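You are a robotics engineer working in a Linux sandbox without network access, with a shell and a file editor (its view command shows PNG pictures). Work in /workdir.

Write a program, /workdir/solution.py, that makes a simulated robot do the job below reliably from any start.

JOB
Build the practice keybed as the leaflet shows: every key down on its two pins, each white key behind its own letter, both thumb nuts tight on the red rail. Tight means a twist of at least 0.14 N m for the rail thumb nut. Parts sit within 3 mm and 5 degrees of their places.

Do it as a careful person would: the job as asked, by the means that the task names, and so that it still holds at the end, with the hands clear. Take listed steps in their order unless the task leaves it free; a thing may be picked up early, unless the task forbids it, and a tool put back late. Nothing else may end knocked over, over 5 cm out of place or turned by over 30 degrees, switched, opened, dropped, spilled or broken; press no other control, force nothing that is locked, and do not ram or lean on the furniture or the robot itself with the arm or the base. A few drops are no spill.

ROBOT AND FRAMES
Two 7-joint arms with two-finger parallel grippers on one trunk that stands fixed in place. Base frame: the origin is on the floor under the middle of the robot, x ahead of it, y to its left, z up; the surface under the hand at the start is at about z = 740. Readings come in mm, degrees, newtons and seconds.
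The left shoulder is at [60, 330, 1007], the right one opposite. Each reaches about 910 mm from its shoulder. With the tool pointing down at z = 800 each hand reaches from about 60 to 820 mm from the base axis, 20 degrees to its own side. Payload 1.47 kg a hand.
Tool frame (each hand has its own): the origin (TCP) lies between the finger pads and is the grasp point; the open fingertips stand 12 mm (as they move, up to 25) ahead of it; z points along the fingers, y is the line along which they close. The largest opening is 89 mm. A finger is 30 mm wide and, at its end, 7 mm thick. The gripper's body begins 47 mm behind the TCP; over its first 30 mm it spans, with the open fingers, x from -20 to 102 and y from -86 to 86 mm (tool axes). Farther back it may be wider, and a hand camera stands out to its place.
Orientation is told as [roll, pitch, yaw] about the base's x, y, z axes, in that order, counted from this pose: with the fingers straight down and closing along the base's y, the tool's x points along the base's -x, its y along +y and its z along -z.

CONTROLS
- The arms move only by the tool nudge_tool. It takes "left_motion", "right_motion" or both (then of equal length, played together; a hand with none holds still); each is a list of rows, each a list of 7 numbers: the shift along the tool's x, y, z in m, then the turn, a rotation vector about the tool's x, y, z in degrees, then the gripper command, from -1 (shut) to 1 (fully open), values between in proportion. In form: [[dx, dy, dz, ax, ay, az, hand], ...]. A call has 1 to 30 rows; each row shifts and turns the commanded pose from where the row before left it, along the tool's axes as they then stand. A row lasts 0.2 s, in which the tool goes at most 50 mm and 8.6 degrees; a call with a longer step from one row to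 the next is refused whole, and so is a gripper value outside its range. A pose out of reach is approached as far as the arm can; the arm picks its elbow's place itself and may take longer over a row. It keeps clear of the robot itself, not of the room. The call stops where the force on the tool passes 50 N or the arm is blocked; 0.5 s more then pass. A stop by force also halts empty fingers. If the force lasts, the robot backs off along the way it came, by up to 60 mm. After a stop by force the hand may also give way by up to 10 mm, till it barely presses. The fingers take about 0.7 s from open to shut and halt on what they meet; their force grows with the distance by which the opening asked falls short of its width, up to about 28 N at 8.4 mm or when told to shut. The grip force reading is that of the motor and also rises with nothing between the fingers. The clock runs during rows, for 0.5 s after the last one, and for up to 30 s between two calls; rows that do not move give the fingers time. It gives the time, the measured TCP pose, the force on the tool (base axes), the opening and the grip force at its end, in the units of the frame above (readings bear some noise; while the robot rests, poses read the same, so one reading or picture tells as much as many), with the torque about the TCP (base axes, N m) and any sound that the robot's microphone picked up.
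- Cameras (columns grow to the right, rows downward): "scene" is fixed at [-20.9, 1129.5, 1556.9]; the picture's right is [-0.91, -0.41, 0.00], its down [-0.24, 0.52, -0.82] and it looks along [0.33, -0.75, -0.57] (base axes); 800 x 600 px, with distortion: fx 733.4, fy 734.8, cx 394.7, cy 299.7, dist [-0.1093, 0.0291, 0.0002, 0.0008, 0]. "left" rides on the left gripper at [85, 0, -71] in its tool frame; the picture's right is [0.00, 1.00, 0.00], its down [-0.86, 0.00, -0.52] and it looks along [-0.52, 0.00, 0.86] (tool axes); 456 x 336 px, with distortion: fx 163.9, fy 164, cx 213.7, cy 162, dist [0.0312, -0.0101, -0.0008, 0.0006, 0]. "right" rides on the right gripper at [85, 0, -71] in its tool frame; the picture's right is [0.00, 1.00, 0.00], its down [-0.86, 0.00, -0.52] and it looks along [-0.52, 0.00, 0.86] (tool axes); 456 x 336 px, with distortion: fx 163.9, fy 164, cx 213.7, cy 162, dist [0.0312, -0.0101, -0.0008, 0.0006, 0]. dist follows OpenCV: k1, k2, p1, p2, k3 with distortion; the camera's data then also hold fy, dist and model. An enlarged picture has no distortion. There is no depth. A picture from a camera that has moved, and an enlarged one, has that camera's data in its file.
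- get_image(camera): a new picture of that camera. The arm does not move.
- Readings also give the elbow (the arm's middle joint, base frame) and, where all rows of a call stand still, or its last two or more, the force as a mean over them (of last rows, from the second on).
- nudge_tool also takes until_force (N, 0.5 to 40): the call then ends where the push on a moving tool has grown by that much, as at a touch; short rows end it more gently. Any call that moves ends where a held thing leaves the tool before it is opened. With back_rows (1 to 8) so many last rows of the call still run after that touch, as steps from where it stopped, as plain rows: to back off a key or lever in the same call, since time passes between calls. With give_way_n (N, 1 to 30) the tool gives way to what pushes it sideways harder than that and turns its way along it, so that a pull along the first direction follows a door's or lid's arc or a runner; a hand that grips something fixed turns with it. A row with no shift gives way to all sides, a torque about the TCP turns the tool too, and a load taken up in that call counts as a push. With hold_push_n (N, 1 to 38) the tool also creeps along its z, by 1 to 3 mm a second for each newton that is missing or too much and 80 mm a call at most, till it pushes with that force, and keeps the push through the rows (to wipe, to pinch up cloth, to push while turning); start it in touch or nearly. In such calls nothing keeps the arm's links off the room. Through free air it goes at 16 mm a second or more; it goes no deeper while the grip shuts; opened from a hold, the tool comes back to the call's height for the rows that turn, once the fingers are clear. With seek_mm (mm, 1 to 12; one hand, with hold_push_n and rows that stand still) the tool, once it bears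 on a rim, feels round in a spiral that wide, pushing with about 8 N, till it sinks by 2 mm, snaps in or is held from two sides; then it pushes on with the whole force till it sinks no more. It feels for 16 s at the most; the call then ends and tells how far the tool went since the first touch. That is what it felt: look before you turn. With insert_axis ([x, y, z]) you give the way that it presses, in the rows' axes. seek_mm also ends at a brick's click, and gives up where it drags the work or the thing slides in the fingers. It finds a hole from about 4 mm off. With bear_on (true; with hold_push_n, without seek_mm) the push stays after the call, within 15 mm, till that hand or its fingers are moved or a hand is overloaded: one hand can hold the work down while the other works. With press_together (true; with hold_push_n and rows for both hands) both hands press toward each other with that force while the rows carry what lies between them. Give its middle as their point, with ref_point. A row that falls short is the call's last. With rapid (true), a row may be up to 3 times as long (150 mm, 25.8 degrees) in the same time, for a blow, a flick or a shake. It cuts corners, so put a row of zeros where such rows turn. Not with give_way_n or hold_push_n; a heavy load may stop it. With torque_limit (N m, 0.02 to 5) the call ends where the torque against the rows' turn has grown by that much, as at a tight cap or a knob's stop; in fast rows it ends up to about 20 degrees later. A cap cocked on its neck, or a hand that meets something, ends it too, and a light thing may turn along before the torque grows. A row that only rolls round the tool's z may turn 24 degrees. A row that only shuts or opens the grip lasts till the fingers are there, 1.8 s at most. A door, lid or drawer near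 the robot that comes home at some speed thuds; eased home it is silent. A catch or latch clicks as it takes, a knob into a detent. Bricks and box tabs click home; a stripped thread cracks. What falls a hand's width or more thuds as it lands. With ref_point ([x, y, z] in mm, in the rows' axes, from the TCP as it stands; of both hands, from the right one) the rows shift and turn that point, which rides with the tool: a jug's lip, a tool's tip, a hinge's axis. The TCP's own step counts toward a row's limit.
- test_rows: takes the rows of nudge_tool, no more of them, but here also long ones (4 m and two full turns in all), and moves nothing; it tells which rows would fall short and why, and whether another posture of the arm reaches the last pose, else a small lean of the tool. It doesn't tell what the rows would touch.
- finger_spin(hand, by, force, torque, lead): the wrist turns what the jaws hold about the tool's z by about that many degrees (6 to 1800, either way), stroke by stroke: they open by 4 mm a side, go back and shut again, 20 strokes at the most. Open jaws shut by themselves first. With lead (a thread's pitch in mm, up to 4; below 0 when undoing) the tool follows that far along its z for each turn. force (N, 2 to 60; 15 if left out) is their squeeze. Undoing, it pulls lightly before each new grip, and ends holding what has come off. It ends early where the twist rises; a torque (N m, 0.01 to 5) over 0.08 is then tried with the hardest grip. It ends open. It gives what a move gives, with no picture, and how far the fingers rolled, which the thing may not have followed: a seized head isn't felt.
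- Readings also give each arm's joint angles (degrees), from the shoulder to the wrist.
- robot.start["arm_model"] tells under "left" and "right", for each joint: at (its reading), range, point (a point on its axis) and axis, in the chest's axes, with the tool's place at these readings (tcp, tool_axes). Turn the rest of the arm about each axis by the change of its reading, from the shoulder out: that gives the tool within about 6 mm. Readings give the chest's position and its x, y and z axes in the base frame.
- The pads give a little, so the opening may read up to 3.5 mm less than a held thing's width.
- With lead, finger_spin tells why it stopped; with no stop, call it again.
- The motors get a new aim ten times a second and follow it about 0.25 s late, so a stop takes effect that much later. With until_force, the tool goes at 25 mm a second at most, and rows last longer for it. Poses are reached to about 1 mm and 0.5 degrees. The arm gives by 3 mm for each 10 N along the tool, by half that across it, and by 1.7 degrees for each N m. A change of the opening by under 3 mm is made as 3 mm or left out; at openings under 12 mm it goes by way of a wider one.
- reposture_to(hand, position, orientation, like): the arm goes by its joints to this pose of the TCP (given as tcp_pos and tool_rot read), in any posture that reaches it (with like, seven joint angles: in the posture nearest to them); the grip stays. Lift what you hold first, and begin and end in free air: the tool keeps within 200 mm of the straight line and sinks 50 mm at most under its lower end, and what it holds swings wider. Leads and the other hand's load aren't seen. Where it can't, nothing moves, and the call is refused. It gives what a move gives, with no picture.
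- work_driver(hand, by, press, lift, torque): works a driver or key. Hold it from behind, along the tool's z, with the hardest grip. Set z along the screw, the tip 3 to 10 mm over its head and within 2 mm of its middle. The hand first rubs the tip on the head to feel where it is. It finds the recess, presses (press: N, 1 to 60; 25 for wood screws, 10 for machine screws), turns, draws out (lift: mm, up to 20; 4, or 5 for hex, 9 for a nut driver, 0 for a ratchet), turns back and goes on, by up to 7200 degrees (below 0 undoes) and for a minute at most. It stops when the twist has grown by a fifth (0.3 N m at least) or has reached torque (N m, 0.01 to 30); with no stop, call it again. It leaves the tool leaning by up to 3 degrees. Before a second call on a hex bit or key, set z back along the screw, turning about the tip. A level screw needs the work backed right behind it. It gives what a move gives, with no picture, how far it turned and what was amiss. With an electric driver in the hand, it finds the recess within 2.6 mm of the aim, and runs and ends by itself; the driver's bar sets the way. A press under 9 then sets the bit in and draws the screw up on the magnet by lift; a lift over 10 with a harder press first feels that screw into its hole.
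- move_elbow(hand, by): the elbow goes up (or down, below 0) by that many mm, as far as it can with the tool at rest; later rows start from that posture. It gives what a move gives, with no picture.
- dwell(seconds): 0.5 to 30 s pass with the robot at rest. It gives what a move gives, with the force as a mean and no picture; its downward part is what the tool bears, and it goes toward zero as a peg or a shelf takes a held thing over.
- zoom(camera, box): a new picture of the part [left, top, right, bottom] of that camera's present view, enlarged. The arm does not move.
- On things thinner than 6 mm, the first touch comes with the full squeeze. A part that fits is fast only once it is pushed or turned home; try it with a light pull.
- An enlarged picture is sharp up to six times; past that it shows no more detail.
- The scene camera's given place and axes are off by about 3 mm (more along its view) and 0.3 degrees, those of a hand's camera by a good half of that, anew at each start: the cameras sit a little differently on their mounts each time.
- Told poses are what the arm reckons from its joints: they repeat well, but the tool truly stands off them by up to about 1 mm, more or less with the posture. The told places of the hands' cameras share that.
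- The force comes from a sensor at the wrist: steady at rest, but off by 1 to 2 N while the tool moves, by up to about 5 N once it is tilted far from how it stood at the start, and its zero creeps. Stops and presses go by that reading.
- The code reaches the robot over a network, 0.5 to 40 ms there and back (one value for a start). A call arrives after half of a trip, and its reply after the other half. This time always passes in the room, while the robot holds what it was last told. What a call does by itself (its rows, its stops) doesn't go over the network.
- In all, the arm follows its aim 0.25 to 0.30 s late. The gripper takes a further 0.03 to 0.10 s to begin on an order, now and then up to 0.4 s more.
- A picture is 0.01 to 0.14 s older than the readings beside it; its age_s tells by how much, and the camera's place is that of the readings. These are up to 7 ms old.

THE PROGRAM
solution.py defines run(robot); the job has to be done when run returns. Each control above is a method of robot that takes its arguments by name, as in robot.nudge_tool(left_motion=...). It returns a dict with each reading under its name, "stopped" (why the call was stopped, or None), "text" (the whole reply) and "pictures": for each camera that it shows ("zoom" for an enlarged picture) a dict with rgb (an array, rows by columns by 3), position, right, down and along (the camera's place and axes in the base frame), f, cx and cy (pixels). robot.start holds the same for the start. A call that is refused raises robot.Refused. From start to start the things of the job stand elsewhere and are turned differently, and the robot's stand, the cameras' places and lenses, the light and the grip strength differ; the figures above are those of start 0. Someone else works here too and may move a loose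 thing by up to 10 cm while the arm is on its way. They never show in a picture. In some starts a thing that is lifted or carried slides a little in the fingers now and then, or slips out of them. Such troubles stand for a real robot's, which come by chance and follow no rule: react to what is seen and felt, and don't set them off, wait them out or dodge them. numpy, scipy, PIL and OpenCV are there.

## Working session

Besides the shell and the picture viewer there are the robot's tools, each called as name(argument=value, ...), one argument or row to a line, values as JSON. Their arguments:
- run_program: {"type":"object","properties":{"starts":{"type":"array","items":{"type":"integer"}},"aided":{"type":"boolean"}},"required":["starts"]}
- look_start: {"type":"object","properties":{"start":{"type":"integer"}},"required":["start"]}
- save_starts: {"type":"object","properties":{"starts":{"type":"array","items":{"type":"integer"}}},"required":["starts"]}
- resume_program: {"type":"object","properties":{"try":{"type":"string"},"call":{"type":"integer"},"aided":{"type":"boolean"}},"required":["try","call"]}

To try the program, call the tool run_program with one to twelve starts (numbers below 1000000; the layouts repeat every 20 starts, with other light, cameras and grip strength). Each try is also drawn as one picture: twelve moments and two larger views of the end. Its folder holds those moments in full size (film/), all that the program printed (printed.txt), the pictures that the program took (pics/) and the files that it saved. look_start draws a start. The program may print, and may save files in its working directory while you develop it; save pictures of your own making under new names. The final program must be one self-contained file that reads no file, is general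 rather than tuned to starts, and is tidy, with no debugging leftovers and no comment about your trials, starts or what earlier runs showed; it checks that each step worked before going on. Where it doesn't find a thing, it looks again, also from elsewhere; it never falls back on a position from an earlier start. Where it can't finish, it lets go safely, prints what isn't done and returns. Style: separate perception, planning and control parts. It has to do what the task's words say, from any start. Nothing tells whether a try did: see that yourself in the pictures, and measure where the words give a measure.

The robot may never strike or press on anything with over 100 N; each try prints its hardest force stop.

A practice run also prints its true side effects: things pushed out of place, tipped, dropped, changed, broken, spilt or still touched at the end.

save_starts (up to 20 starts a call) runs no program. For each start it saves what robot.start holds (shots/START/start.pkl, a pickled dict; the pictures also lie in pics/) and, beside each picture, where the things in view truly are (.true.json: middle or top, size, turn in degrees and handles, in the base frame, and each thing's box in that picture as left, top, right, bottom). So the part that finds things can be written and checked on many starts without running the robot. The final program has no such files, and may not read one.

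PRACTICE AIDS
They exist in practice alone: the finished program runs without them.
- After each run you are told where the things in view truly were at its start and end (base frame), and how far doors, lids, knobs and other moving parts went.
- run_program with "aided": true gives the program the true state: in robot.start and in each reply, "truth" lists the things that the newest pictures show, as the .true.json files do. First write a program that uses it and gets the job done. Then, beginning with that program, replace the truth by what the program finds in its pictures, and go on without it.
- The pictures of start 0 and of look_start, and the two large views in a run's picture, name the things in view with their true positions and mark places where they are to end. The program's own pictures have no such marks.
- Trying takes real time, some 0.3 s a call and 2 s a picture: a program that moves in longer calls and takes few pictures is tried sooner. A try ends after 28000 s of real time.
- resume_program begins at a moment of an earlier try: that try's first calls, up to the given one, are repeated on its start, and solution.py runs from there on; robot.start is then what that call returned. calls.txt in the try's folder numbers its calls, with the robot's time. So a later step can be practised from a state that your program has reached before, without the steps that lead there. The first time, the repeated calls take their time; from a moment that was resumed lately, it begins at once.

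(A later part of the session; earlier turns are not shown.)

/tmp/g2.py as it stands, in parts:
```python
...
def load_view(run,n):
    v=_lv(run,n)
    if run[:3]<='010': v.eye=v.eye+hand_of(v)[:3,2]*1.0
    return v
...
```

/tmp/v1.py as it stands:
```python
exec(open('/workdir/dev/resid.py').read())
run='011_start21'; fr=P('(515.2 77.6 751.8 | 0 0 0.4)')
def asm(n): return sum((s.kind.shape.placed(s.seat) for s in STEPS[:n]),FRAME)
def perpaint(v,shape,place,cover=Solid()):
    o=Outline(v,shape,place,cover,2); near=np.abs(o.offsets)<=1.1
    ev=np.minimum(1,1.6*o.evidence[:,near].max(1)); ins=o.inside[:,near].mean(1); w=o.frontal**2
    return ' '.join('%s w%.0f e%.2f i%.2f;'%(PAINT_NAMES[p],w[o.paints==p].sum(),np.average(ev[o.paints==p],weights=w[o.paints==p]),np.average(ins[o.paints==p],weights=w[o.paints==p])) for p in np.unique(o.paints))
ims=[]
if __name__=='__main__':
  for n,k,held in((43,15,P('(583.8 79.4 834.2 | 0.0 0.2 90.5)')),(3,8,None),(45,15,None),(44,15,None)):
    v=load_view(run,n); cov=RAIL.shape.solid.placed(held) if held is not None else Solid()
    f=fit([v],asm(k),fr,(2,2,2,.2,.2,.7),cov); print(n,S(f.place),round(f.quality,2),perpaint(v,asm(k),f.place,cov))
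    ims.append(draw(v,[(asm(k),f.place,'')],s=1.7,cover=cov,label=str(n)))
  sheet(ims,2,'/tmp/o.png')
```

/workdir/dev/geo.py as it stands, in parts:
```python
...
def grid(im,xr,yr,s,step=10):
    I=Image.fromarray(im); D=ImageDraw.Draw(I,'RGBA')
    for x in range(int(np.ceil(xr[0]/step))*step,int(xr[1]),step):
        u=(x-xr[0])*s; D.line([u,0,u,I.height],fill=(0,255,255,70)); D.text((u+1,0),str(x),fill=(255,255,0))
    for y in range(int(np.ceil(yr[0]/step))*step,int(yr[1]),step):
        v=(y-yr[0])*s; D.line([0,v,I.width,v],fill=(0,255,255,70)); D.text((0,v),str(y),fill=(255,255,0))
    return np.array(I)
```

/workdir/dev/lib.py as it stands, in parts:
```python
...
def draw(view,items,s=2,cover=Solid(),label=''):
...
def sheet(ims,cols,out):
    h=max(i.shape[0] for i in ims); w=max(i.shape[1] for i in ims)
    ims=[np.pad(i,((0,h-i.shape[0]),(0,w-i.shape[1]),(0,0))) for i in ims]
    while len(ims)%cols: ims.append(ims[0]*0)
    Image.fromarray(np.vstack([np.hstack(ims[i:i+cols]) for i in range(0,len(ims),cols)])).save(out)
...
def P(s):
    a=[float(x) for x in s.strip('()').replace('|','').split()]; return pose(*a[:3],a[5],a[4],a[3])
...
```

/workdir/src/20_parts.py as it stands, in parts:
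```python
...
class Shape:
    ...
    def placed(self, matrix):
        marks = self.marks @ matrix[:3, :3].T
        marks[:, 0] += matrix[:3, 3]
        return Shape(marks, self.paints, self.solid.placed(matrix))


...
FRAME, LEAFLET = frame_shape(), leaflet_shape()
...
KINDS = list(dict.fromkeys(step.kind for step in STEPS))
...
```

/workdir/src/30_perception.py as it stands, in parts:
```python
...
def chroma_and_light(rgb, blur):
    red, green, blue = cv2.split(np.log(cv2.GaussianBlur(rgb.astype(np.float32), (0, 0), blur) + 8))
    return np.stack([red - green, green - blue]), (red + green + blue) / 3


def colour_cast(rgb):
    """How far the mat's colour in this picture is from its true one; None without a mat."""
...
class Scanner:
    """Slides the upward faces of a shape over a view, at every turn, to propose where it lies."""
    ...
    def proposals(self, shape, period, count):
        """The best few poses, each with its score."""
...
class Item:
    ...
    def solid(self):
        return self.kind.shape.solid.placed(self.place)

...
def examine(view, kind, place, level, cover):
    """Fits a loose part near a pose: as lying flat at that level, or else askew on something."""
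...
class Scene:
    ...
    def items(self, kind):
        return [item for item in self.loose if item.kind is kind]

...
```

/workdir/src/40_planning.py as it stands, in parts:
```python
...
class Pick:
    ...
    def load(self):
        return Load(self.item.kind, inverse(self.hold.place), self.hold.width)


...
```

```bash
cd /workdir; head -70 runs/014_start4/log.txt | cut -c1-220
```

```text
   0.9 calib left True [2.04 0.76 2.79]
   1.9 calib right True [-0.03  1.06 -1.35]
   6.4  v3 frame True (420.7 171.9 751.6 | -0.1 -0.0 -0.9) q0.87 s1.00
   9.9  v4 frame True (420.8 171.7 751.7 | -0.1 -0.1 -0.9) q0.90 s1.00
   9.9  v4 parts False  missing ['low C key', 'D key', 'B key', 'high C key', 'sharp', 'cheek block', 'thumb nut']
  19.0  v5 parts False  missing ['D key', 'high C key', 'sharp', 'cheek block', 'thumb nut']
  29.8  v6 parts False  missing ['D key', 'high C key', 'sharp', 'cheek block', 'thumb nut']
  29.8 leaflet (210.6 0.3 127.8 | 0.1 27.1 0.2) q0.92 s0.33
  29.8 == low C key  (call 26, real 64)
  38.1  pick left direct (330.9 407.1 785.6 | -0.0 0.0 -5.0) open 31
  40.5  v7 item True 0.99 (320.8 403.0 751.9 | 0.0 0.0 -5.0) from (320.6 403.3 751.6 | -0.0 0.0 -5.0)
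  44.0  probe left 0.0 (331.2 407.2 785.7 | 0.1 0.2 -5.4) [0.1, -0.4, 0.0] #32
  45.2  grasp 12.9 of 12.9 [0.0, -0.5, 0.1] #33
  49.4  v8 held 0.92 (432.9 254.3 834.3 | 0.1 -0.5 -1.0) diff (-0.0 -0.4 0.2 | 0.0 -0.1 -0.2)
  49.4  v8 frame True (419.8 172.0 751.7 | -0.0 -0.1 -0.9) q0.96 s0.57
  52.3  v9 held 0.94 (431.2 254.0 804.9 | -0.1 -0.2 -0.9) diff (-0.0 0.2 0.0 | 0.0 -0.1 0.0)
  52.3  v9 frame True (419.9 172.1 751.8 | -0.1 -0.2 -0.9) q0.98 s0.51
  57.2  probe left 0.0 (441.8 258.7 809.3 | -0.1 0.3 -0.9) [-0.3, 0.1, 2.3] #43
  59.8  v10 frame True (419.9 172.1 751.9 | -0.0 -0.1 -0.9) q0.98 s0.55
  59.8  v10 seated 1.00 (-0.0 -0.3 -0.3 | 0.0 0.1 -0.1) d0.6
  59.8 == D key  (call 47, real 106)
  62.5  v11 item True 0.96 (315.2 -0.5 751.7 | -0.1 0.0 -4.0) from (315.5 -0.6 751.7 | -0.1 0.0 -4.0)
  62.5  v11 item True 0.91 (487.4 -59.4 751.9 | -0.0 0.0 3.0) from (487.9 -59.5 751.8 | -0.0 -0.0 3.0)
  62.5  v11 item True 0.98 (320.7 347.2 751.5 | 0.0 0.0 -0.9) from (320.9 347.3 751.5 | 0.0 0.0 -0.9)
  62.5  v11 item True 0.94 (494.3 400.2 751.8 | 0.0 0.0 -4.8) from (493.6 400.5 751.7 | -0.0 -0.0 -5.0)
  62.5  v11 item True 0.89 (493.2 344.1 751.9 | 0.0 0.0 0.4) from (492.7 344.5 751.8 | 0.0 0.0 -0.1)
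  62.5  v11 item True 0.88 (488.3 -3.4 751.9 | -0.0 0.0 -0.0) from (488.4 -3.7 751.8 | -0.0 0.0 -0.8)
  62.5  v11 item True 1.01 (271.1 174.1 751.7 | -0.0 0.0 89.1) from (271.3 174.1 751.7 | -0.0 -0.0 89.1)
  62.5  v11 item True 0.89 (518.3 -115.8 751.8 | -0.0 -0.0 -0.0) from (518.8 -115.9 751.7 | -0.0 -0.0 -0.0)
  62.5  v11 parts False  missing ['D key', 'high C key', 'sharp', 'cheek block', 'thumb nut']
  62.5  v11 parts True D key 0.65 (240.0 251.0 809.0 | -86.6 -0.4 89.2); high C key 0.73 (392.9 81.9 819.8 | 177.4 -0.1 -0.9); sharp 0.78 (471.9 10.7 772.8 | 2.2 5.4 -4.0) missing ['D key', 'cheek block']
  95.3  v12 item True 0.97 (320.0 347.5 751.7 | -0.0 0.0 -1.0) from (320.7 347.2 751.5 | 0.0 0.0 -0.9)
  95.3  v12 item True 0.96 (297.8 518.5 751.7 | 0.0 -0.0 -178.4) from (297.5 518.6 751.6 | 0.0 -0.0 -178.4)
  95.3  v12 item True 1.00 (321.9 459.2 751.8 | 0.0 0.0 1.3) from (321.7 459.2 751.7 | 0.0 0.0 1.0)
  95.3  v12 item True 0.97 (494.6 456.5 751.8 | 0.0 0.0 -1.9) from (494.6 456.5 751.7 | 0.0 0.0 -2.1)
  95.3  v12 item True 0.90 (492.8 344.6 751.9 | 0.0 0.0 0.1) from (489.6 341.7 756.6 | 0.9 1.5 1.2)
  95.3  v12 parts False D key 0.65 (240.0 251.0 809.0 | -86.6 -0.4 89.2); cheek block 0.95 (581.7 551.9 748.4 | -6.4 4.5 31.8) missing ['D key', 'cheek block']
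  95.3  v12 parts True D key 0.67 (234.6 351.0 811.0 | -87.9 0.2 90.2); cheek block 0.95 (585.7 553.5 743.5 | -5.6 3.7 32.0); cheek block 0.82 (559.5 544.8 774.0 | -5.8 8.4 30.6) missing []
  95.3  pick left RELAY (226.3 387.0 833.7 | -2.1 -0.2 -89.8) open 36
 123.3  v13 item True 0.64 (229.1 357.0 816.8 | -90.1 -4.4 89.1) from (234.6 351.0 811.0 | -87.9 0.2 90.2)
 126.9  probe left 0.0 (220.9 391.3 842.3 | 0.1 4.3 -91.0) [0.0, -0.5, -0.3] #63
 128.9 MISHAP the fingers did not close on the D key #65
 138.5  v14 item True 0.97 (320.0 347.2 751.8 | -0.0 0.0 -1.0) from (320.0 347.5 751.7 | -0.0 0.0 -1.0)
 138.5  v14 item True 0.96 (297.7 518.3 751.8 | -0.1 -0.0 -178.4) from (297.8 518.5 751.7 | 0.0 -0.0 -178.4)
 138.5  v14 item True 1.00 (321.9 459.0 751.9 | 0.0 0.0 1.0) from (321.9 459.2 751.8 | 0.0 0.0 1.3)
 138.5  v14 parts False  missing ['D key']
 138.5  v14 parts True D key 0.82 (220.8 357.1 809.0 | 90.0 0.0 -90.4) missing []
 138.5 == D key  (call 71, real 288)
 138.5  pick left RELAY (211.5 321.2 831.5 | 0.0 0.0 -90.4) open 36
 161.6  v15 item True 0.84 (223.1 356.5 819.2 | 89.4 1.2 -90.5) from (220.8 357.1 809.0 | 90.0 0.0 -90.4)
 165.2  probe left 0.0 (213.6 320.7 841.2 | -0.7 0.9 -90.2) [-0.5, -0.4, -0.5] #77
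 167.6 MISHAP the fingers did not close on the D key #79
 177.2  v16 item True 0.96 (320.1 346.8 751.8 | 0.0 0.0 -0.9) from (320.0 347.2 751.8 | -0.0 0.0 -1.0)
 177.2  v16 item True 0.93 (322.0 458.4 751.8 | 0.0 0.0 1.3) from (321.9 459.0 751.9 | 0.0 0.0 1.0)
 177.2  v16 parts False  missing ['D key']
 177.2  v16 parts True  missing ['D key']
 177.2 == D key  (call 85, real 352)
 192.5  v17 item True 0.97 (315.3 -0.7 751.9 | -0.1 0.0 -4.0) from (315.2 -0.5 751.7 | -0.1 0.0 -4.0)
 192.5  v17 item True 0.90 (487.6 -59.7 751.9 | -0.0 0.0 3.0) from (487.4 -59.4 751.9 | -0.0 0.0 3.0)
 192.5  v17 item True 0.98 (320.8 347.2 751.6 | 0.0 0.0 -0.9) from (320.1 346.8 751.8 | 0.0 0.0 -0.9)
 192.5  v17 item True 0.95 (494.5 400.3 751.9 | 0.0 -0.0 -4.9) from (494.3 400.2 751.8 | 0.0 0.0 -4.8)
 192.5  v17 item True 0.74 (392.7 81.9 820.7 | 177.2 0.2 -1.1) from (392.9 81.9 819.8 | 177.4 -0.1 -0.9)
 192.5  v17 item True 0.88 (493.5 344.2 751.9 | 0.0 -0.0 0.3) from (492.8 344.6 751.9 | 0.0 0.0 0.1)
 192.5  v17 item True 0.99 (488.4 -3.4 752.0 | 0.1 -0.2 -0.1) from (488.3 -3.4 751.9 | -0.0 0.0 -0.0)
 192.5  v17 item True 0.79 (474.2 8.5 770.2 | 1.8 4.8 -3.5) from (471.9 10.7 772.8 | 2.2 5.4 -4.0)
 192.5  v17 item True 1.01 (271.2 173.9 751.9 | -0.0 0.0 89.1) from (271.1 174.1 751.7 | -0.0 0.0 89.1)
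 192.5  v17 item False 0.00 (528.2 -127.8 751.9 | 0.0 0.0 6.0) from (528.2 -127.8 740.0 | -0.0 0.0 6.0)
 192.5  v17 parts False thumb nut 0.91 (498.8 -93.1 774.8 | 0.0 0.0 0.0); thumb nut 0.91 (518.2 -115.8 751.9 | -0.0 -0.0 -0.0) missing ['D key']
 192.5  v17 parts True D key 0.67 (383.1 170.2 786.0 | 90.0 0.0 87.9) missing []
 192.5  pick left RELAY (393.4 205.8 808.4 | -0.0 0.0 87.9) open 36
```

```bash
cd /workdir && cut -c1-200 runs/014_start5/log.txt | grep -v "frame True" | awk '/== low C/,/== D key/' ; cut -c1-200 runs/014_start5/log.txt | grep -v "frame True" | awk '/== F sharp/,0'
```

```text
  32.3 == low C key  (call 26, real 71)
  42.7  pick left direct (401.6 361.2 785.6 | -0.0 0.0 -6.0) open 31
  45.3  v7 item True 1.00 (391.3 358.2 751.5 | -0.0 0.1 -6.0) from (391.2 357.6 751.6 | -0.0 0.0 -6.0)
  48.7  probe left 0.0 (402.2 361.9 786.4 | -0.0 0.2 -6.0) [-0.4, -0.3, -0.2] #32
  49.8  grasp 12.9 of 12.9 [-0.2, -0.3, -0.3] #33
  53.9  v8 held 0.37 (496.6 205.2 826.7 | -0.1 -11.2 -1.7) diff (-2.7 -0.4 -7.1 | 0.0 -10.9 0.2)
  53.9 MISHAP the low C key does not sit well in the fingers #37
  59.6   #40 nudge_tool ['stopped in row 9 (left hand): the held thing left the tool; the commanded pose is now the measured one']
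  59.6 MISHAP the part slipped out of the fingers #40
  61.8  v9 item True 0.85 (389.2 302.0 751.6 | -0.0 0.0 -2.0) from (389.1 301.5 751.6 | 0.1 0.0 -2.0)
  61.8  v9 item True 0.91 (394.8 469.5 751.6 | 0.0 0.0 -0.9) from (394.9 469.5 751.6 | 0.0 0.0 -1.0)
  61.8  v9 item True 0.83 (392.9 413.7 751.6 | 0.0 -0.0 0.2) from (393.3 413.5 751.6 | 0.0 0.0 0.0)
  61.8  v9 parts False low C key 0.97 (389.8 360.8 751.5 | -0.0 0.0 -4.8); cheek block 0.97 (544.4 -219.5 751.7 | -0.0 0.0 177.5); cheek block 0.56 (635.1 538.4 754.6 | 11.8 -1.5 -9.3) missing ['cheek
  61.8  v9 parts True cheek block 0.97 (544.4 -219.5 751.7 | -0.0 0.0 177.5); cheek block 0.56 (635.1 538.4 754.6 | 11.8 -1.5 -9.3) missing ['cheek block']
  61.8 == low C key  (call 45, real 121)
  61.8  pick left direct (400.1 364.6 785.5 | -0.0 0.0 -4.8) open 31
  71.1  v10 item True 0.99 (390.0 361.3 751.6 | -0.0 0.0 -4.8) from (389.8 360.8 751.5 | -0.0 0.0 -4.8)
  74.4  probe left 0.0 (401.0 364.7 785.1 | 0.0 0.1 -4.8) [0.3, 0.0, 0.0] #50
  75.4  grasp 12.9 of 12.9 [0.4, -0.4, -0.1] #51
  79.5  v11 held 0.94 (497.9 205.9 834.5 | 0.1 -0.0 -2.0) diff (-0.8 0.3 0.6 | 0.0 -0.0 0.0)
  82.3  v12 held 0.94 (499.3 206.2 804.5 | -0.4 0.3 -2.0) diff (0.4 0.0 0.4 | 0.0 -0.0 -0.0)
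  87.2  probe left 0.0 (509.8 210.4 809.2 | -0.1 -0.3 -2.1) [0.5, 0.6, 0.9] #61
  89.7  v13 seated 0.97 (0.2 -0.5 -0.3 | 0.0 0.1 -0.1) d0.8
  89.7 == D key  (call 65, real 166)
 327.3 == F sharp  (call 262, real 641)
 327.3  pick left direct (367.7 -101.5 795.9 | -0.0 0.0 -1.1) open 29
 331.4  v53 item True 0.77 (375.0 -101.6 751.7 | 0.1 -0.0 -2.0) from (375.7 -101.6 751.7 | -0.0 0.0 -1.1)
 335.0  probe left 0.0 (366.8 -101.4 796.2 | -0.0 -0.1 -2.0) [0.0, -0.2, -0.6] #267
 336.4  grasp 12.2 of 11.4 [-0.1, -0.1, -0.5] #268
 340.7  v54 held 0.69 (519.9 127.0 834.2 | 0.2 0.0 -1.9) diff (-0.1 0.3 -0.3 | -0.0 0.0 0.1)
 344.1  v55 held 0.51 (519.6 126.6 803.8 | -0.3 0.3 -1.8) diff (-0.2 -0.3 -0.1 | -0.1 0.0 0.1)
 344.1 MISHAP the sharp does not sit well in the fingers #276
 350.8  probe left 6.7 (554.6 295.3 798.7 | 0.0 -0.1 -1.3) [-0.4, -0.1, 0.1] #279
 355.7  v56 item True 0.83 (522.6 -37.0 751.6 | 0.0 0.0 -170.3) from (523.0 -36.1 751.6 | 0.0 0.0 -170.0)
 355.7  v56 item True 0.82 (562.1 294.9 751.5 | 0.0 0.0 -1.1) from (562.2 295.7 751.5 | 0.0 0.0 -1.0)
 355.7  v56 parts False cheek block 0.97 (544.4 -219.5 751.7 | -0.0 0.0 177.5); cheek block 0.56 (635.1 538.4 754.6 | 11.8 -1.5 -9.3) missing ['cheek block']
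 355.7  v56 parts True cheek block 0.97 (544.4 -219.5 751.7 | -0.0 0.0 177.5); cheek block 0.56 (635.1 538.4 754.6 | 11.8 -1.5 -9.3) missing ['cheek block']
 355.7 == F sharp  (call 286, real 692)
 355.7  pick left direct (554.1 295.0 795.7 | 0.0 0.0 -1.1) open 29
 364.5  v57 item True 0.84 (562.2 295.3 751.8 | -0.0 -0.0 -1.3) from (562.1 294.9 751.5 | 0.0 0.0 -1.1)
 368.1  probe left 0.0 (554.6 295.2 796.0 | 0.0 0.0 -1.3) [-0.3, -0.2, -0.3] #291
 369.2  grasp 12.2 of 11.4 [-0.2, -0.5, -0.3] #292
 373.2  v58 held 0.74 (520.3 127.6 834.0 | -0.1 0.1 -1.9) diff (-0.3 0.8 -0.1 | -0.0 0.0 0.0)
 376.8  v59 held 0.62 (520.1 127.0 804.6 | -0.1 0.1 -1.9) diff (0.1 -0.4 0.2 | -0.0 -0.0 0.0)
 382.4  probe left 0.0 (512.9 126.7 820.1 | 0.0 0.0 -1.9) [-1.5, 1.2, 3.0] #302
 385.3  v60 seated 0.63 (0.2 -0.7 0.3 | 0.1 -0.0 0.8) d1.5
 385.3 == G sharp  (call 306, real 740)
 385.3  pick left direct (384.9 413.7 795.8 | 0.0 -0.0 0.2) open 29
 389.4  v61 item True 0.99 (393.0 414.2 751.8 | 0.0 -0.0 0.1) from (392.9 413.7 751.6 | 0.0 -0.0 0.2)
 392.6  probe left 0.0 (385.3 414.7 796.0 | -0.3 -0.2 -0.2) [-0.2, -0.1, -0.4] #311
 393.8  grasp 12.2 of 11.4 [0.0, 0.0, -0.1] #312
 398.5  v62 held 0.64 (519.6 101.4 831.7 | 0.3 0.0 -1.7) diff (-1.3 0.4 -0.1 | 0.0 0.0 -0.0)
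 401.8  v63 held 0.60 (519.4 99.9 804.5 | -0.1 0.3 -2.2) diff (0.1 0.2 0.3 | 0.0 0.0 -0.0)
 407.1  probe left 0.0 (513.0 99.8 820.1 | -0.2 0.1 -2.2) [-0.1, -0.3, 1.8] #322
 409.9  v64 seated 0.70 (0.3 -0.1 0.4 | 0.0 -0.1 -0.2) d0.6
 409.9 == A sharp  (call 326, real 786)
 414.1  pick right direct (530.5 -35.6 795.8 | 0.0 0.0 -170.3) open 29
 419.7  v65 item True 1.01 (520.0 -36.7 752.4 | -0.0 -0.0 -170.4) from (522.6 -37.0 751.6 | 0.0 0.0 -170.3)
 423.0  probe left 0.0 (528.1 -35.1 797.0 | -0.1 -0.1 -170.3) [-0.2, 0.1, -0.2] #332
 424.1  grasp 12.2 of 11.4 [-0.1, 0.3, -0.1] #333
 431.9  v66 held 0.57 (517.4 73.3 832.9 | 0.1 0.3 -2.5) diff (-1.0 -0.1 0.0 | 0.1 -0.0 -0.2)
 435.3  v67 held 0.55 (519.7 72.7 806.3 | 0.4 -0.4 -2.1) diff (-0.2 0.5 0.0 | 0.1 0.0 -0.1)
 437.4  v68 held 0.55 (518.5 73.7 806.0 | 0.2 0.2 -2.0) diff (0.2 -0.2 0.1 | 0.0 0.0 0.1)
 442.9  probe left 0.0 (511.7 73.2 820.9 | -0.3 -0.3 -2.3) [-1.1, -0.3, 2.4] #346
 445.4  v69 seated 0.81 (0.1 -0.6 0.3 | 0.1 -0.0 0.7) d1.2
 445.4 == left cheek block  (call 350, real 851)
 452.8  v70 item True 1.01 (336.3 129.6 752.1 | -0.0 0.0 88.1) from (336.3 129.3 751.7 | -0.0 -0.0 88.0)
 452.8  v70 parts False cheek block 0.97 (544.4 -219.5 751.7 | -0.0 0.0 177.5); cheek block 0.56 (635.1 538.4 754.6 | 11.8 -1.5 -9.3) missing ['cheek block']
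 452.8  v70 parts True cheek block 0.97 (544.4 -219.5 751.7 | -0.0 0.0 177.5); cheek block 0.56 (635.1 538.4 754.6 | 11.8 -1.5 -9.3) missing ['cheek block']
 459.5  v71 parts False cheek block 0.97 (544.4 -219.5 751.7 | -0.0 0.0 177.5); cheek block 0.56 (635.1 538.4 754.6 | 11.8 -1.5 -9.3) missing ['cheek block']
 459.5  v71 parts True cheek block 0.97 (544.4 -219.5 751.7 | -0.0 0.0 177.5); cheek block 0.90 (652.7 518.2 755.0 | 83.4 -2.9 173.0) missing []
 468.1  pick right RELAY (534.4 -219.0 802.7 | 0.0 -0.0 -2.5) open 44
 471.3  v72 item True 0.93 (544.8 -220.0 752.6 | 0.0 -0.0 177.9) from (544.4 -219.5 751.7 | -0.0 0.0 177.5)
 474.4  probe left 0.0 (535.7 -219.5 803.9 | -0.1 -0.3 -1.6) [-0.2, 0.0, -0.3] #367
 475.3  grasp 25.9 of 25.6 [0.0, -0.6, 0.3] #368
 483.6  probe left 8.8 (367.5 -43.5 808.4 | -0.1 0.2 -4.9) [-0.1, 0.2, -0.9] #372
 486.1 == left cheek block  (call 374, real 920)
 489.9  pick left direct (387.6 -46.1 803.6 | 0.0 0.0 -5.0) open 44
 493.7  v73 item True 0.91 (375.0 -44.2 752.0 | 0.0 -0.1 174.9) from (377.7 -45.2 752.6 | 0.0 0.0 175.0)
 496.8  probe left 0.0 (385.1 -44.5 803.4 | -0.1 -0.1 -5.0) [-0.2, -0.3, -0.1] #380
 497.7  grasp 25.9 of 25.6 [-0.2, -0.3, 0.4] #381
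 502.3  v74 held 0.90 (501.2 233.0 834.2 | 0.1 -0.1 177.7) diff (0.3 -0.3 -0.7 | 0.0 -0.1 0.1)
 504.2  v75 held 0.91 (499.9 232.8 829.9 | 0.1 -0.1 178.2) diff (-0.0 -0.2 0.0 | 0.0 -0.0 0.0)
 512.0  probe left 0.0 (510.6 232.4 820.4 | 0.4 0.0 -2.3) [-1.0, -0.4, 1.6] #390
 514.5  v76 seated 0.90 (-0.0 0.1 -0.0 | -0.0 0.1 -0.0) d0.1
 514.5 == right cheek block  (call 394, real 977)
 514.5  pick left RELAY (620.2 535.8 788.4 | -6.6 -2.9 173.0) open 52
 521.5  v77 item True 0.92 (649.8 517.7 755.8 | 81.8 -3.3 173.1) from (652.7 518.2 755.0 | 83.4 -2.9 173.0)
 524.9  probe left 0.0 (618.1 534.1 790.2 | -8.2 -3.2 173.1) [-0.2, -0.1, -0.1] #399
 525.9  grasp 33.9 of 34.0 [-0.2, 0.0, -0.2] #400
 540.2  probe left 0.0 (322.7 -42.6 907.8 | 44.7 0.2 0.5) [0.2, -0.1, -0.4] #406
 541.2  grasp 25.9 of 25.6 [0.0, -1.9, -0.3] #407
 553.8  probe left 3.9 (366.1 -43.2 803.2 | 0.1 0.2 -5.3) [0.1, 0.1, 0.6] #413
 556.3 == right cheek block  (call 415, real 1037)
 556.3  pick right direct (387.6 -46.1 803.5 | 0.0 0.0 -5.0) open 44
 558.4  v79 item True 0.90 (377.8 -44.5 752.7 | -0.0 0.0 -5.3) from (377.7 -45.2 752.5 | 0.0 0.0 -5.0)
 561.5  probe left 0.0 (387.7 -45.7 804.1 | 0.1 0.2 -5.1) [-0.1, 0.1, -0.1] #420
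 562.4  grasp 25.9 of 25.6 [-0.3, 0.2, 0.1] #421
 566.2  v80 held 0.89 (491.7 15.8 833.3 | -0.1 0.3 -2.2) diff (-0.3 -0.2 -0.5 | 0.0 -0.0 0.2)
 568.1  v81 held 0.89 (493.0 15.7 832.0 | -0.1 0.2 -1.8) diff (-0.1 0.0 -0.0 | -0.0 -0.1 -0.0)
 571.8  probe left 55.5 (504.4 16.1 876.8 | -0.2 -0.4 -2.5) [-0.4, 0.3, -0.1] #430
 572.9  v82 held 0.89 (492.7 15.4 831.7 | -0.4 0.0 -2.4) diff (0.2 -0.1 0.2 | 0.0 -0.1 -0.0)
 574.9  v83 held 0.89 (493.3 16.4 832.0 | -0.4 -0.0 -1.9) diff (0.2 0.1 -0.2 | 0.0 -0.0 -0.0)
 582.6  probe left 0.0 (503.4 15.8 821.1 | -0.2 0.5 -2.0) [0.0, 0.2, 1.5] #438
 585.1  v84 seated 0.91 (0.0 -0.1 -0.1 | 0.0 0.1 -0.0) d0.3
 585.1 == rail  (call 442, real 1095)
 589.6  pick left direct (335.6 109.6 781.1 | -0.0 0.0 88.1) open 38
 592.8  v85 item True 0.69 (335.3 130.0 753.2 | -0.0 -0.0 88.2) from (336.3 129.6 752.1 | -0.0 0.0 88.1)
 596.1  probe left 0.0 (334.0 109.5 782.0 | 0.0 0.0 88.4) [-0.3, 0.0, -0.2] #448
 597.2  grasp 19.9 of 20.0 [0.0, -0.3, 0.0] #449
 601.4  v86 held 0.81 (554.4 122.8 834.9 | 0.2 -0.1 87.8) diff (0.5 0.5 -0.1 | -0.0 -0.0 -0.1)
 603.5  v87 held 0.80 (553.6 122.6 829.3 | 0.1 0.6 88.3) diff (0.3 0.0 -0.1 | -0.0 -0.0 0.0)
 605.6  v88 held 0.79 (553.3 122.6 830.2 | 0.3 0.0 87.8) diff (-0.1 0.2 0.0 | -0.0 0.0 0.0)
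 609.1  probe left 24.1 (554.1 102.8 855.0 | -0.1 0.2 88.4) [-0.3, 0.2, 0.1] #461
 610.2  v89 held 0.86 (554.2 123.0 827.3 | 0.3 -0.2 88.4) diff (-0.7 -0.3 -2.3 | -0.0 -0.2 0.1)
 612.3  v90 held 0.83 (552.9 122.5 829.3 | 0.3 -0.2 87.9) diff (0.0 0.0 0.1 | -0.0 0.0 0.0)
 614.5  v91 held 0.83 (553.1 122.3 830.1 | -0.1 0.1 87.9) diff (0.1 -0.1 0.1 | -0.0 -0.0 0.0)
 618.2  probe left 21.2 (553.9 103.0 854.7 | 0.1 0.3 88.0) [-0.1, -0.1, -0.3] #472
 619.4  v92 held 0.83 (552.4 123.6 829.2 | -0.0 0.8 88.0) diff (0.3 0.4 -0.0 | -0.0 -0.0 0.0)
 621.5  v93 held 0.85 (552.8 122.4 830.6 | 0.2 -0.2 88.1) diff (-0.2 -0.3 -0.0 | -0.0 -0.0 0.1)
 623.6  v94 held 0.85 (552.3 123.1 829.5 | 0.1 -0.2 88.1) diff (0.1 -0.1 -0.0 | -0.0 -0.0 -0.0)
 628.8  probe left 0.0 (552.5 102.2 834.1 | 0.1 0.6 88.0) [0.1, -0.1, 0.4] #483
 631.3  v95 seated 0.94 (-0.6 0.3 0.2 | -0.0 -0.1 0.0) d0.9
 631.3 == left thumb nut  (call 487, real 1199)
 631.3  pick left direct (514.4 -162.3 780.6 | 0.0 -0.0 6.0) open 40
 636.1  v96 item True 0.99 (513.7 -162.4 751.4 | 0.0 0.0 6.0) from (514.4 -162.3 751.6 | 0.0 -0.0 6.0)
 639.4  probe left 0.0 (513.6 -162.5 780.0 | -0.3 0.1 6.0) [0.0, 0.3, -0.1] #492
 640.3  grasp 23.1 of 21.6 [0.1, 0.0, 0.2] #493
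 645.3  v97 held 0.87 (556.7 231.3 835.3 | 0.1 0.2 -1.8) diff (0.4 0.7 0.1 | -0.0 0.0 0.0)
 647.4  v98 held 0.90 (558.9 231.3 829.9 | -0.1 -0.2 -2.3) diff (0.1 -0.1 -0.1 | 0.0 0.0 -0.0)
 651.0  probe left 2.6 (557.4 230.6 849.2 | -0.1 -0.2 -2.4) [0.1, 0.1, 0.5] #502
 719.2   #503 finger_spin ['fingers rolled: 1060.0', 'strokes: 7']
 788.6   #505 finger_spin ['fingers rolled: 1090.0', 'strokes: 7']
 810.3   #507 finger_spin ['fingers rolled: 32.0', 'strokes: 3', 'stopped: the twist at the wrist rose to the torque asked for']
 811.8  v99 seated 0.91 (-0.3 -0.3 -0.1 | 0.0 -0.0 0.0) d0.4
 811.8 == right thumb nut  (call 510, real 1730)
 817.1  pick right direct (578.4 -164.6 780.6 | 0.0 -0.0 6.0) open 40
 820.6  v100 item True 0.99 (577.2 -165.1 752.0 | 0.0 -0.0 6.0) from (578.5 -164.6 751.6 | 0.0 -0.0 6.0)
 823.9  probe left 0.0 (577.5 -165.5 780.4 | 0.0 0.0 6.0) [0.0, 0.1, 0.0] #516
 824.8  grasp 22.4 of 21.6 [0.0, -0.3, 0.1] #517
 828.8  v101 held 0.75 (549.1 14.9 837.9 | -0.1 -0.1 -1.9) diff (-1.0 -0.1 -0.5 | 0.0 0.0 0.0)
 830.7  v102 held 0.85 (551.6 13.5 829.6 | 0.1 0.3 -1.9) diff (0.1 0.1 -0.0 | -0.0 0.0 -0.0)
 834.4  probe left 0.0 (552.0 14.1 849.5 | -0.1 -0.2 -1.9) [0.3, -0.5, 2.1] #526
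 895.7   #527 finger_spin ['fingers rolled: 1170.0', 'strokes: 7']
 973.8   #529 finger_spin ['fingers rolled: 1024.0', 'strokes: 8', 'stopped: the twist at the wrist rose to the torque asked for']
 975.4  v103 seated 0.99 (0.4 0.2 -0.1 | -0.0 0.0 0.0) d0.5
 980.9 end, real 2137 {'nudge_tool': (303, 898), 'zoom': (197, 232), 'test_rows': (28, 33), 'finger_spin': (5, 843)}
```

View /workdir/runs/014_start5/film.png

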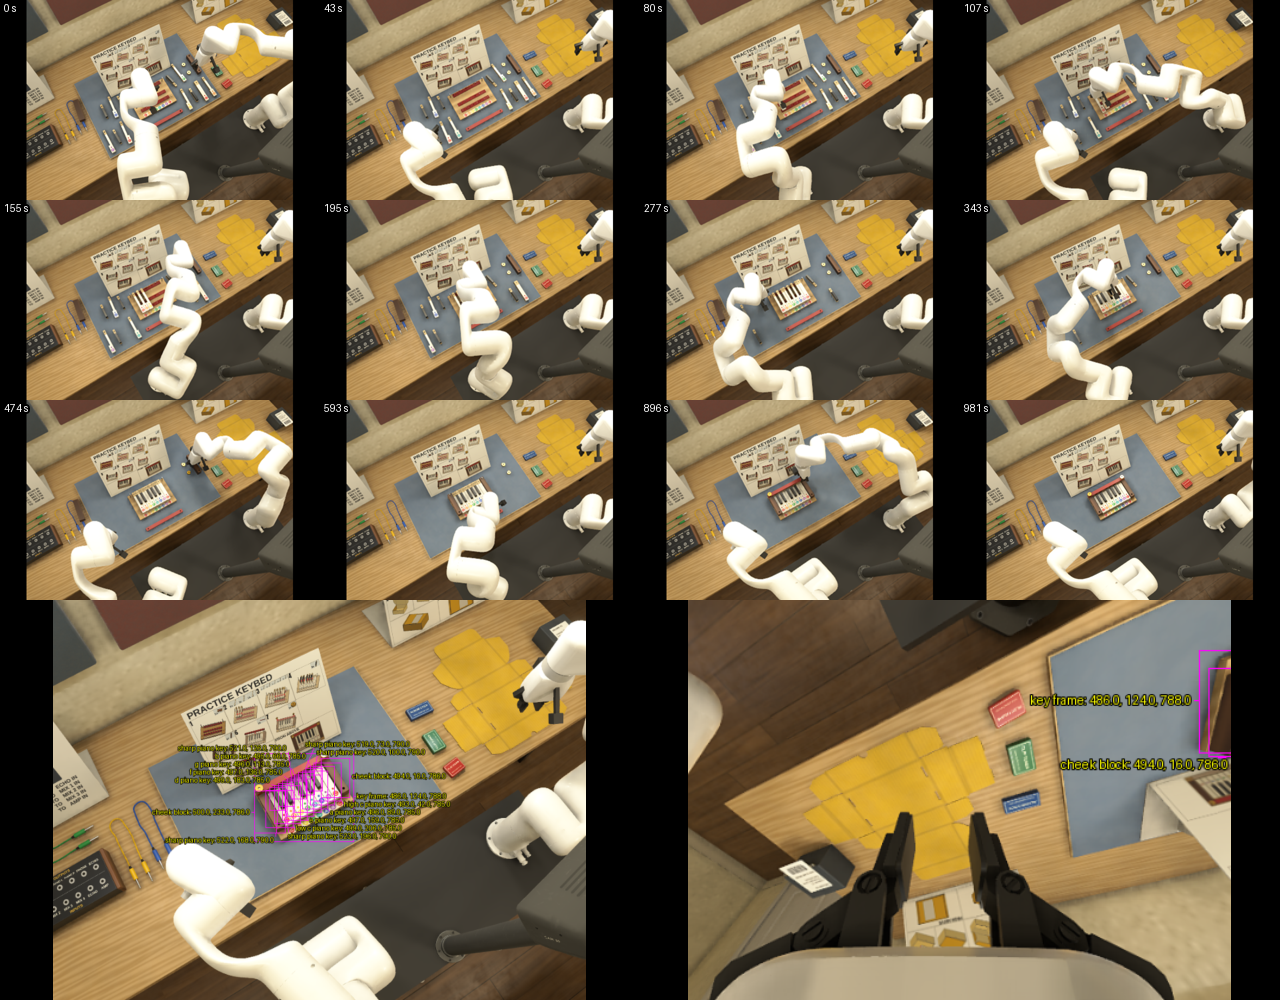

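```bash
cd /workdir && cat > /tmp/v3.py <<'E'
exec(open('/workdir/dev/resid.py').read())
run='014_start4'; K={k.name:k for k in KINDS}
L={6:[],11:[('D key','(240.0 251.0 809.0 | -86.6 -0.4 89.2)'),('high C key','(392.9 81.9 819.8 | 177.4 -0.1 -0.9)'),('sharp','(471.9 10.7 772.8 | 2.2 5.4 -4.0)')],15:[('D key','(223.1 356.5 819.2 | 89.4 1.2 -90.5)')],17:[('D key','(383.1 170.2 786.0 | 90.0 0.0 87.9)')]}
ims=[]
for n,its in L.items():
    v=load_view(run,n); print(n,v.eye,v.axes[2]); ims.append(draw(v,[(K[k].shape,P(p),k) for k,p in its],s=1.6,label=str(n)))
sheet(ims,2,'/tmp/o.png')
E
python3 /tmp/v3.py
```

```text
6 [ 285.71 -107.91 1154.  ] [ 0.52 -0.   -0.85]
11 [ 276.95  174.02 1059.51] [ 0.51 -0.   -0.86]
15 [213.72 404.28 942.62] [-0.   -0.52 -0.85]
17 [ 276.24  173.31 1060.41] [ 0.52 -0.   -0.86]
```

View /tmp/o.png

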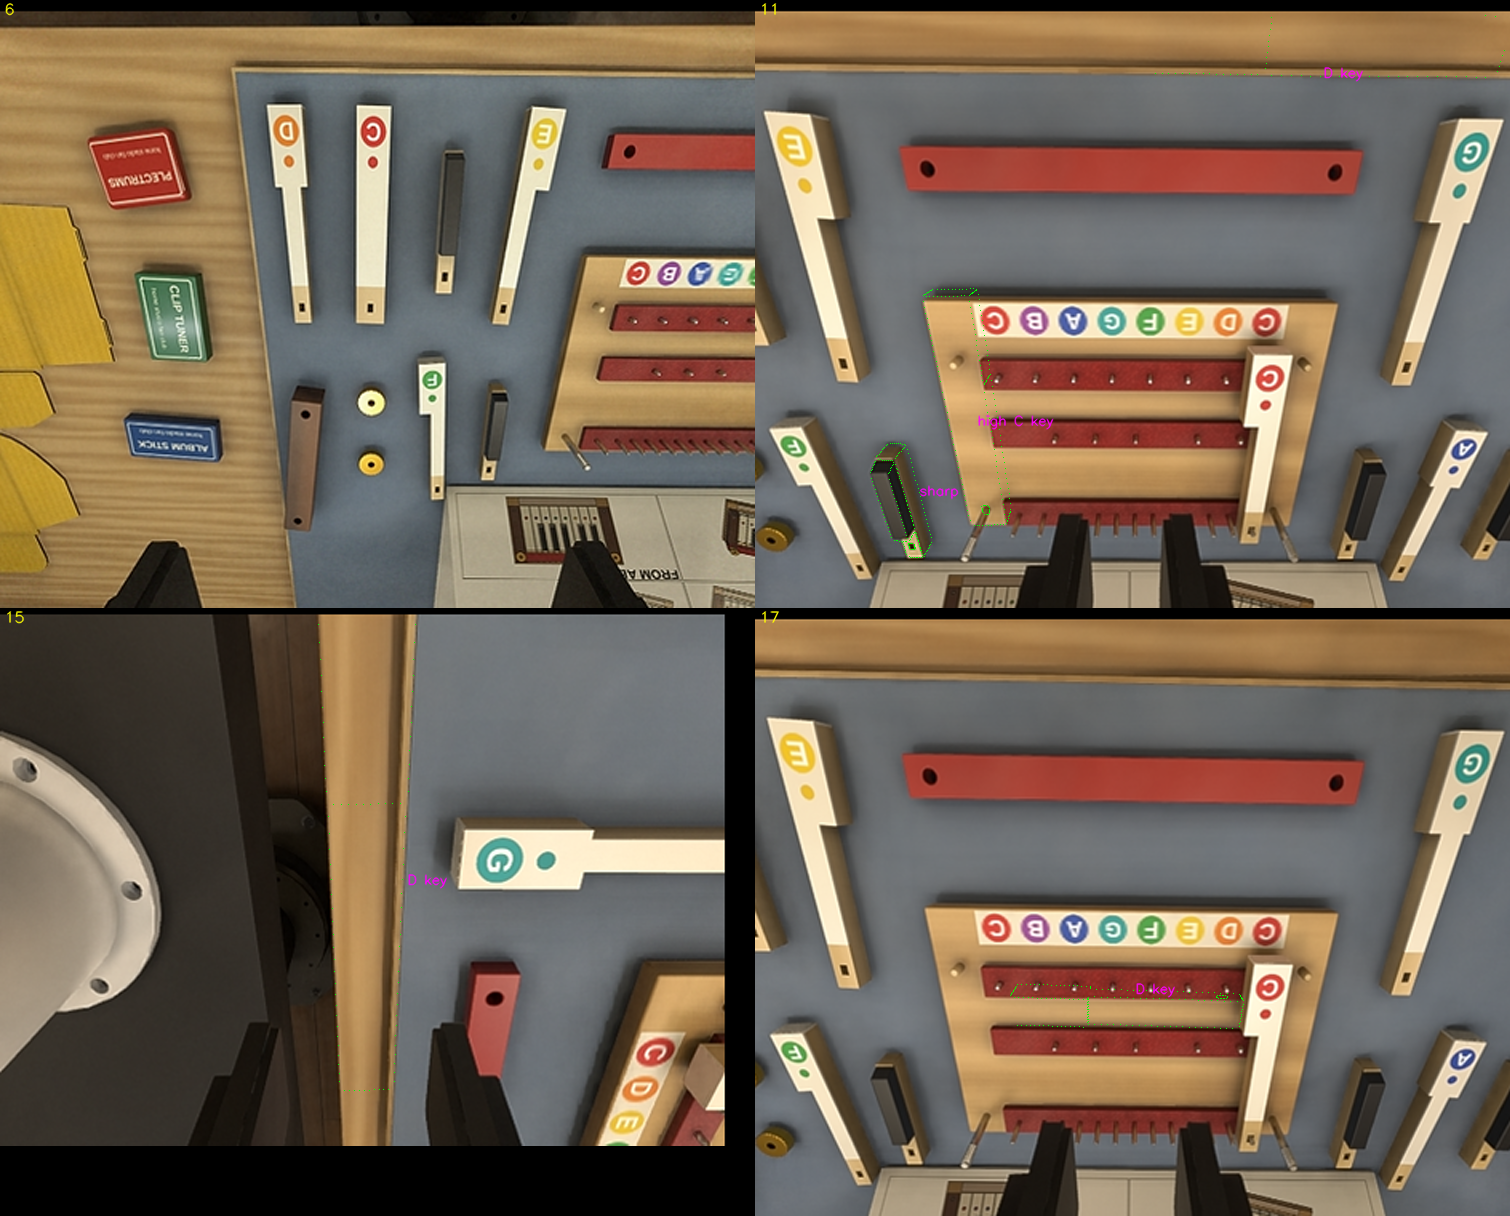

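```bash
cd /workdir && cat > /tmp/v4.py <<'E'
exec(open('/workdir/dev/resid.py').read())
for run in ('014_start4','014_start5','010_start0','010_start21','009_start0'):
  for n in range(1,7):
    v=load_view(run,n); m=pickle.load(open('runs/%s/v/%03d.pkl'%(run,n),'rb')); c=colour_cast(v.rgb)
    print(run,n,m['cast'] if m['cast'] is None else m['cast'].round(3).tolist(),c if c is None else c.round(3).tolist())
v=load_view('014_start4',6); ch,li=chroma_and_light(v.rgb,1.5)
for nm,(x,y) in dict(mat=(330,130),mat2=(500,215),ivory=(373,230),wood=(210,200),woodkey=(371,290),block=(305,450),sharp=(452,200),board=(575,400)).items():
    print(nm,ch[:,int(y/1.6),int(x/1.6)],li[int(y/1.6),int(x/1.6)],v.rgb[int(y/1.6),int(x/1.6)])
sheet([load_view('014_start4',n).rgb.astype(np.uint8) for n in (1,2,3,5)],2,'/tmp/o.png')
E
python3 /tmp/v4.py
```

```text
014_start4 1 [0.014, -0.039] [0.014, -0.039]
014_start4 2 [-0.039, -0.057] [-0.039, -0.057]
014_start4 3 [0.014, -0.039] [0.019, -0.028]
014_start4 4 [0.014, -0.039] [0.02, -0.026]
014_start4 5 [0.014, -0.039] [0.017, -0.03]
014_start4 6 [-0.039, -0.057] [-0.029, -0.04]
014_start5 1 [0.001, -0.025] [0.001, -0.025]
014_start5 2 [-0.022, -0.029] [-0.022, -0.029]
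014_start5 3 [0.001, -0.025] [0.001, -0.022]
014_start5 4 [0.001, -0.025] [0.005, -0.018]
014_start5 5 [0.001, -0.025] [0.001, -0.022]
014_start5 6 [-0.022, -0.029] [-0.011, -0.014]
010_start0 1 [-0.007, -0.003] [-0.007, -0.003]
010_start0 2 [-0.037, -0.013] [-0.037, -0.013]
010_start0 3 [-0.007, -0.003] [-0.004, 0.006]
010_start0 4 [-0.007, -0.003] [-0.002, 0.007]
010_start0 5 [-0.007, -0.003] [-0.005, 0.005]
010_start0 6 [-0.037, -0.013] [-0.025, 0.002]
010_start21 1 [-0.02, -0.053] [-0.02, -0.053]
010_start21 2 [0.0, -0.032] [-0.0, -0.032]
010_start21 3 [-0.02, -0.053] [-0.019, -0.049]
010_start21 4 [-0.02, -0.053] [-0.022, -0.051]
010_start21 5 [0.0, -0.032] [0.005, -0.025]
010_start21 6 [-0.02, -0.053] [-0.016, -0.046]
009_start0 1 [-0.007, -0.003] [-0.007, -0.003]
009_start0 2 [-0.037, -0.013] [-0.037, -0.013]
009_start0 3 [-0.007, -0.003] [-0.004, 0.006]
009_start0 4 [-0.007, -0.003] [-0.002, 0.007]
009_start0 5 [-0.007, -0.003] [-0.005, 0.005]
009_start0 6 [-0.037, -0.013] [-0.025, 0.002]
mat [-0.08 -0.03] 4.655721 [ 91. 100. 103.]
mat2 [-0.07 -0.03] 4.3999686 [67. 72. 75.]
ivory [0.03 0.14] 5.436952 [237. 229. 198.]
wood [0.19 0.4 ] 4.910376 [168. 138.  90.]
woodkey [0.11 0.29] 5.2468414 [219. 193. 139.]
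block [0.23 0.25] 4.668278 [129. 101.  75.]
sharp [0.04 0.1 ] 4.2501163 [66. 63. 56.]
board [0.21 0.45] 4.955628 [181. 146.  91.]
```

View /tmp/o.png

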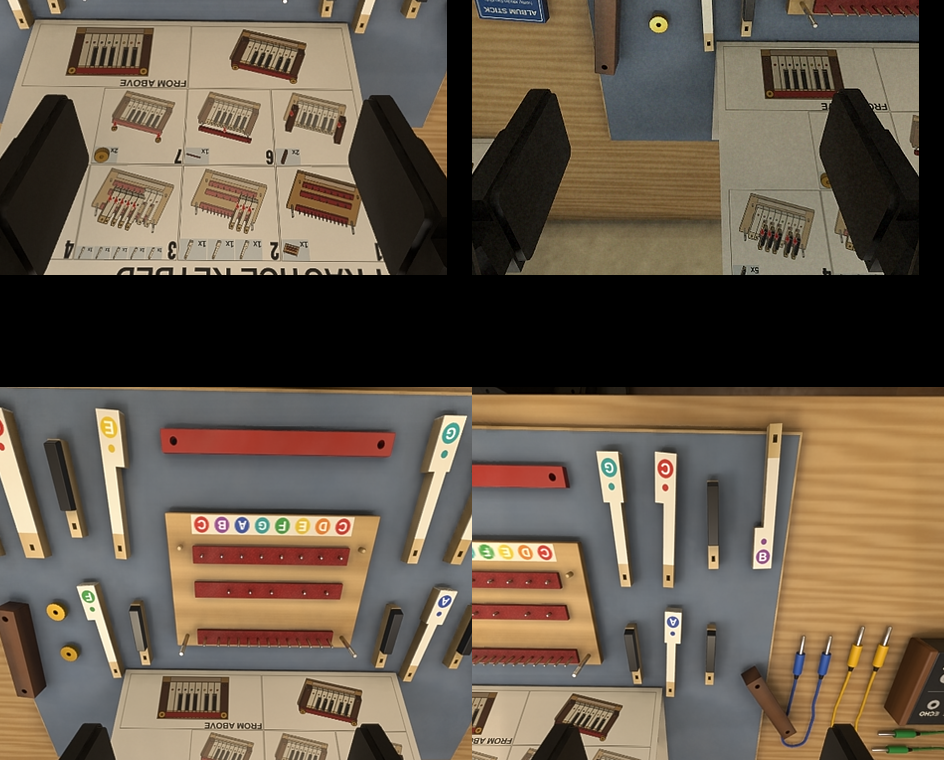

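```bash
cd /workdir && cat > /tmp/v5.py <<'E'
exec(open('/tmp/v1.py').read().split("ims=[]")[0])
v=load_view('014_start4',6); fr=P('(420.8 171.7 751.7 | 0 0 -0.9)')
sc=Scanner(v,751.7); print(sc.grid.shape,sc.grid[0,0],sc.grid[-1,-1])
for k in KINDS:
    for score,pl in sc.proposals(k.shape,k.period,k.count+1):
        it=examine(v,k,pl,751.7,FRAME.solid.placed(fr)); print(k.name,score,S(pl),'->',S(it.place),round(it.trust,2))
E
python3 /tmp/v5.py
```

```text
(211, 305, 3) [ 196.77 -488.14  751.7 ] [721.77 271.86 751.7 ]
low C key 787 (314.3 -115.6 751.7 | 0.0 0.0 -3.0) -> (314.3 -115.6 751.7 | 0.0 0.0 -3.0) 0.0
low C key 621 (304.3 -93.1 751.7 | 0.0 0.0 33.0) -> (304.3 -93.1 751.7 | 0.0 0.0 33.0) 0.0
D key 804 (314.3 -168.1 751.7 | 0.0 0.0 0.0) -> (314.3 -168.1 751.7 | 0.0 0.0 0.0) 0.0
D key 615 (241.8 -115.6 751.7 | 0.0 0.0 108.0) -> (241.8 -115.6 751.7 | 0.0 0.0 108.0) 0.0
E key 795 (316.8 -0.6 751.7 | 0.0 0.0 -3.0) -> (316.8 -0.6 751.7 | 0.0 0.0 -3.0) 0.0
E key 621 (244.3 -50.6 751.7 | 0.0 0.0 -105.0) -> (244.3 -50.6 751.7 | 0.0 0.0 -105.0) 0.0
F key 777 (486.8 -58.1 751.7 | 0.0 0.0 3.0) -> (486.8 -58.1 751.7 | 0.0 0.0 3.0) 0.0
F key 615 (476.8 -38.1 751.7 | 0.0 0.0 33.0) -> (476.8 -38.1 751.7 | 0.0 0.0 33.0) 0.0
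G key 584 (314.3 -170.6 751.7 | 0.0 0.0 0.0) -> (314.3 -170.6 751.7 | 0.0 0.0 0.0) 0.0
G key 582 (316.8 -10.6 751.7 | 0.0 0.0 0.0) -> (316.8 -10.6 751.7 | 0.0 0.0 0.0) 0.0
A key 607 (314.3 -170.6 751.7 | 0.0 0.0 3.0) -> (314.3 -170.6 751.7 | 0.0 0.0 3.0) 0.0
A key 588 (294.3 -40.6 751.7 | 0.0 0.0 -15.0) -> (294.3 -40.6 751.7 | 0.0 0.0 -15.0) 0.0
B key 592 (316.8 1.9 751.7 | 0.0 0.0 -6.0) -> (316.8 1.9 751.7 | 0.0 0.0 -6.0) 0.0
B key 572 (314.3 -158.1 751.7 | 0.0 0.0 -6.0) -> (314.3 -158.1 751.7 | 0.0 0.0 -6.0) 0.0
high C key 826 (314.3 -113.1 751.7 | 0.0 0.0 -3.0) -> (314.3 -113.1 751.7 | 0.0 0.0 -3.0) 0.0
high C key 591 (541.8 109.4 751.7 | 0.0 0.0 6.0) -> (541.8 109.4 751.7 | 0.0 0.0 6.0) 0.0
sharp 856 (314.3 -58.1 751.7 | 0.0 0.0 3.0) -> (314.3 -58.1 751.7 | 0.0 0.0 3.0) 0.0
sharp 788 (576.8 -43.1 751.7 | 0.0 0.0 -168.0) -> (576.8 -43.1 751.7 | 0.0 0.0 -168.0) 0.0
sharp 765 (489.3 -10.6 751.7 | 0.0 0.0 15.0) -> (489.3 -10.6 751.7 | 0.0 0.0 15.0) 0.0
sharp 742 (291.8 -15.6 751.7 | 0.0 0.0 171.0) -> (291.8 -15.6 751.7 | 0.0 0.0 171.0) 0.0
sharp 741 (339.3 -3.1 751.7 | 0.0 0.0 -9.0) -> (339.3 -3.1 751.7 | 0.0 0.0 -9.0) 0.0
sharp 739 (324.3 -18.1 751.7 | 0.0 0.0 171.0) -> (324.3 -18.1 751.7 | 0.0 0.0 171.0) 0.0
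cheek block 914 (514.3 -178.1 751.7 | 0.0 0.0 171.0) -> (514.3 -178.1 751.7 | 0.0 0.0 171.0) 0.0
cheek block 603 (411.8 -205.6 751.7 | 0.0 0.0 39.0) -> (411.8 -205.6 751.7 | 0.0 0.0 39.0) 0.0
cheek block 599 (549.3 -183.1 751.7 | 0.0 0.0 159.0) -> (549.3 -183.1 751.7 | 0.0 0.0 159.0) 0.0
rail 644 (374.3 91.9 751.7 | 0.0 0.0 15.0) -> (374.3 91.9 751.7 | 0.0 0.0 15.0) 0.0
rail 587 (406.8 151.9 751.7 | 0.0 0.0 45.0) -> (406.8 151.9 751.7 | 0.0 0.0 45.0) 0.0
thumb nut 987 (454.3 -115.6 751.7 | 0.0 0.0 9.0) -> (454.3 -115.6 751.7 | 0.0 0.0 9.0) 0.0
thumb nut 987 (519.3 -115.6 751.7 | 0.0 0.0 6.0) -> (519.3 -115.6 751.7 | 0.0 0.0 6.0) 0.0
thumb nut 848 (274.3 -113.1 751.7 | 0.0 0.0 0.0) -> (274.3 -113.1 751.7 | 0.0 0.0 0.0) 0.0
```

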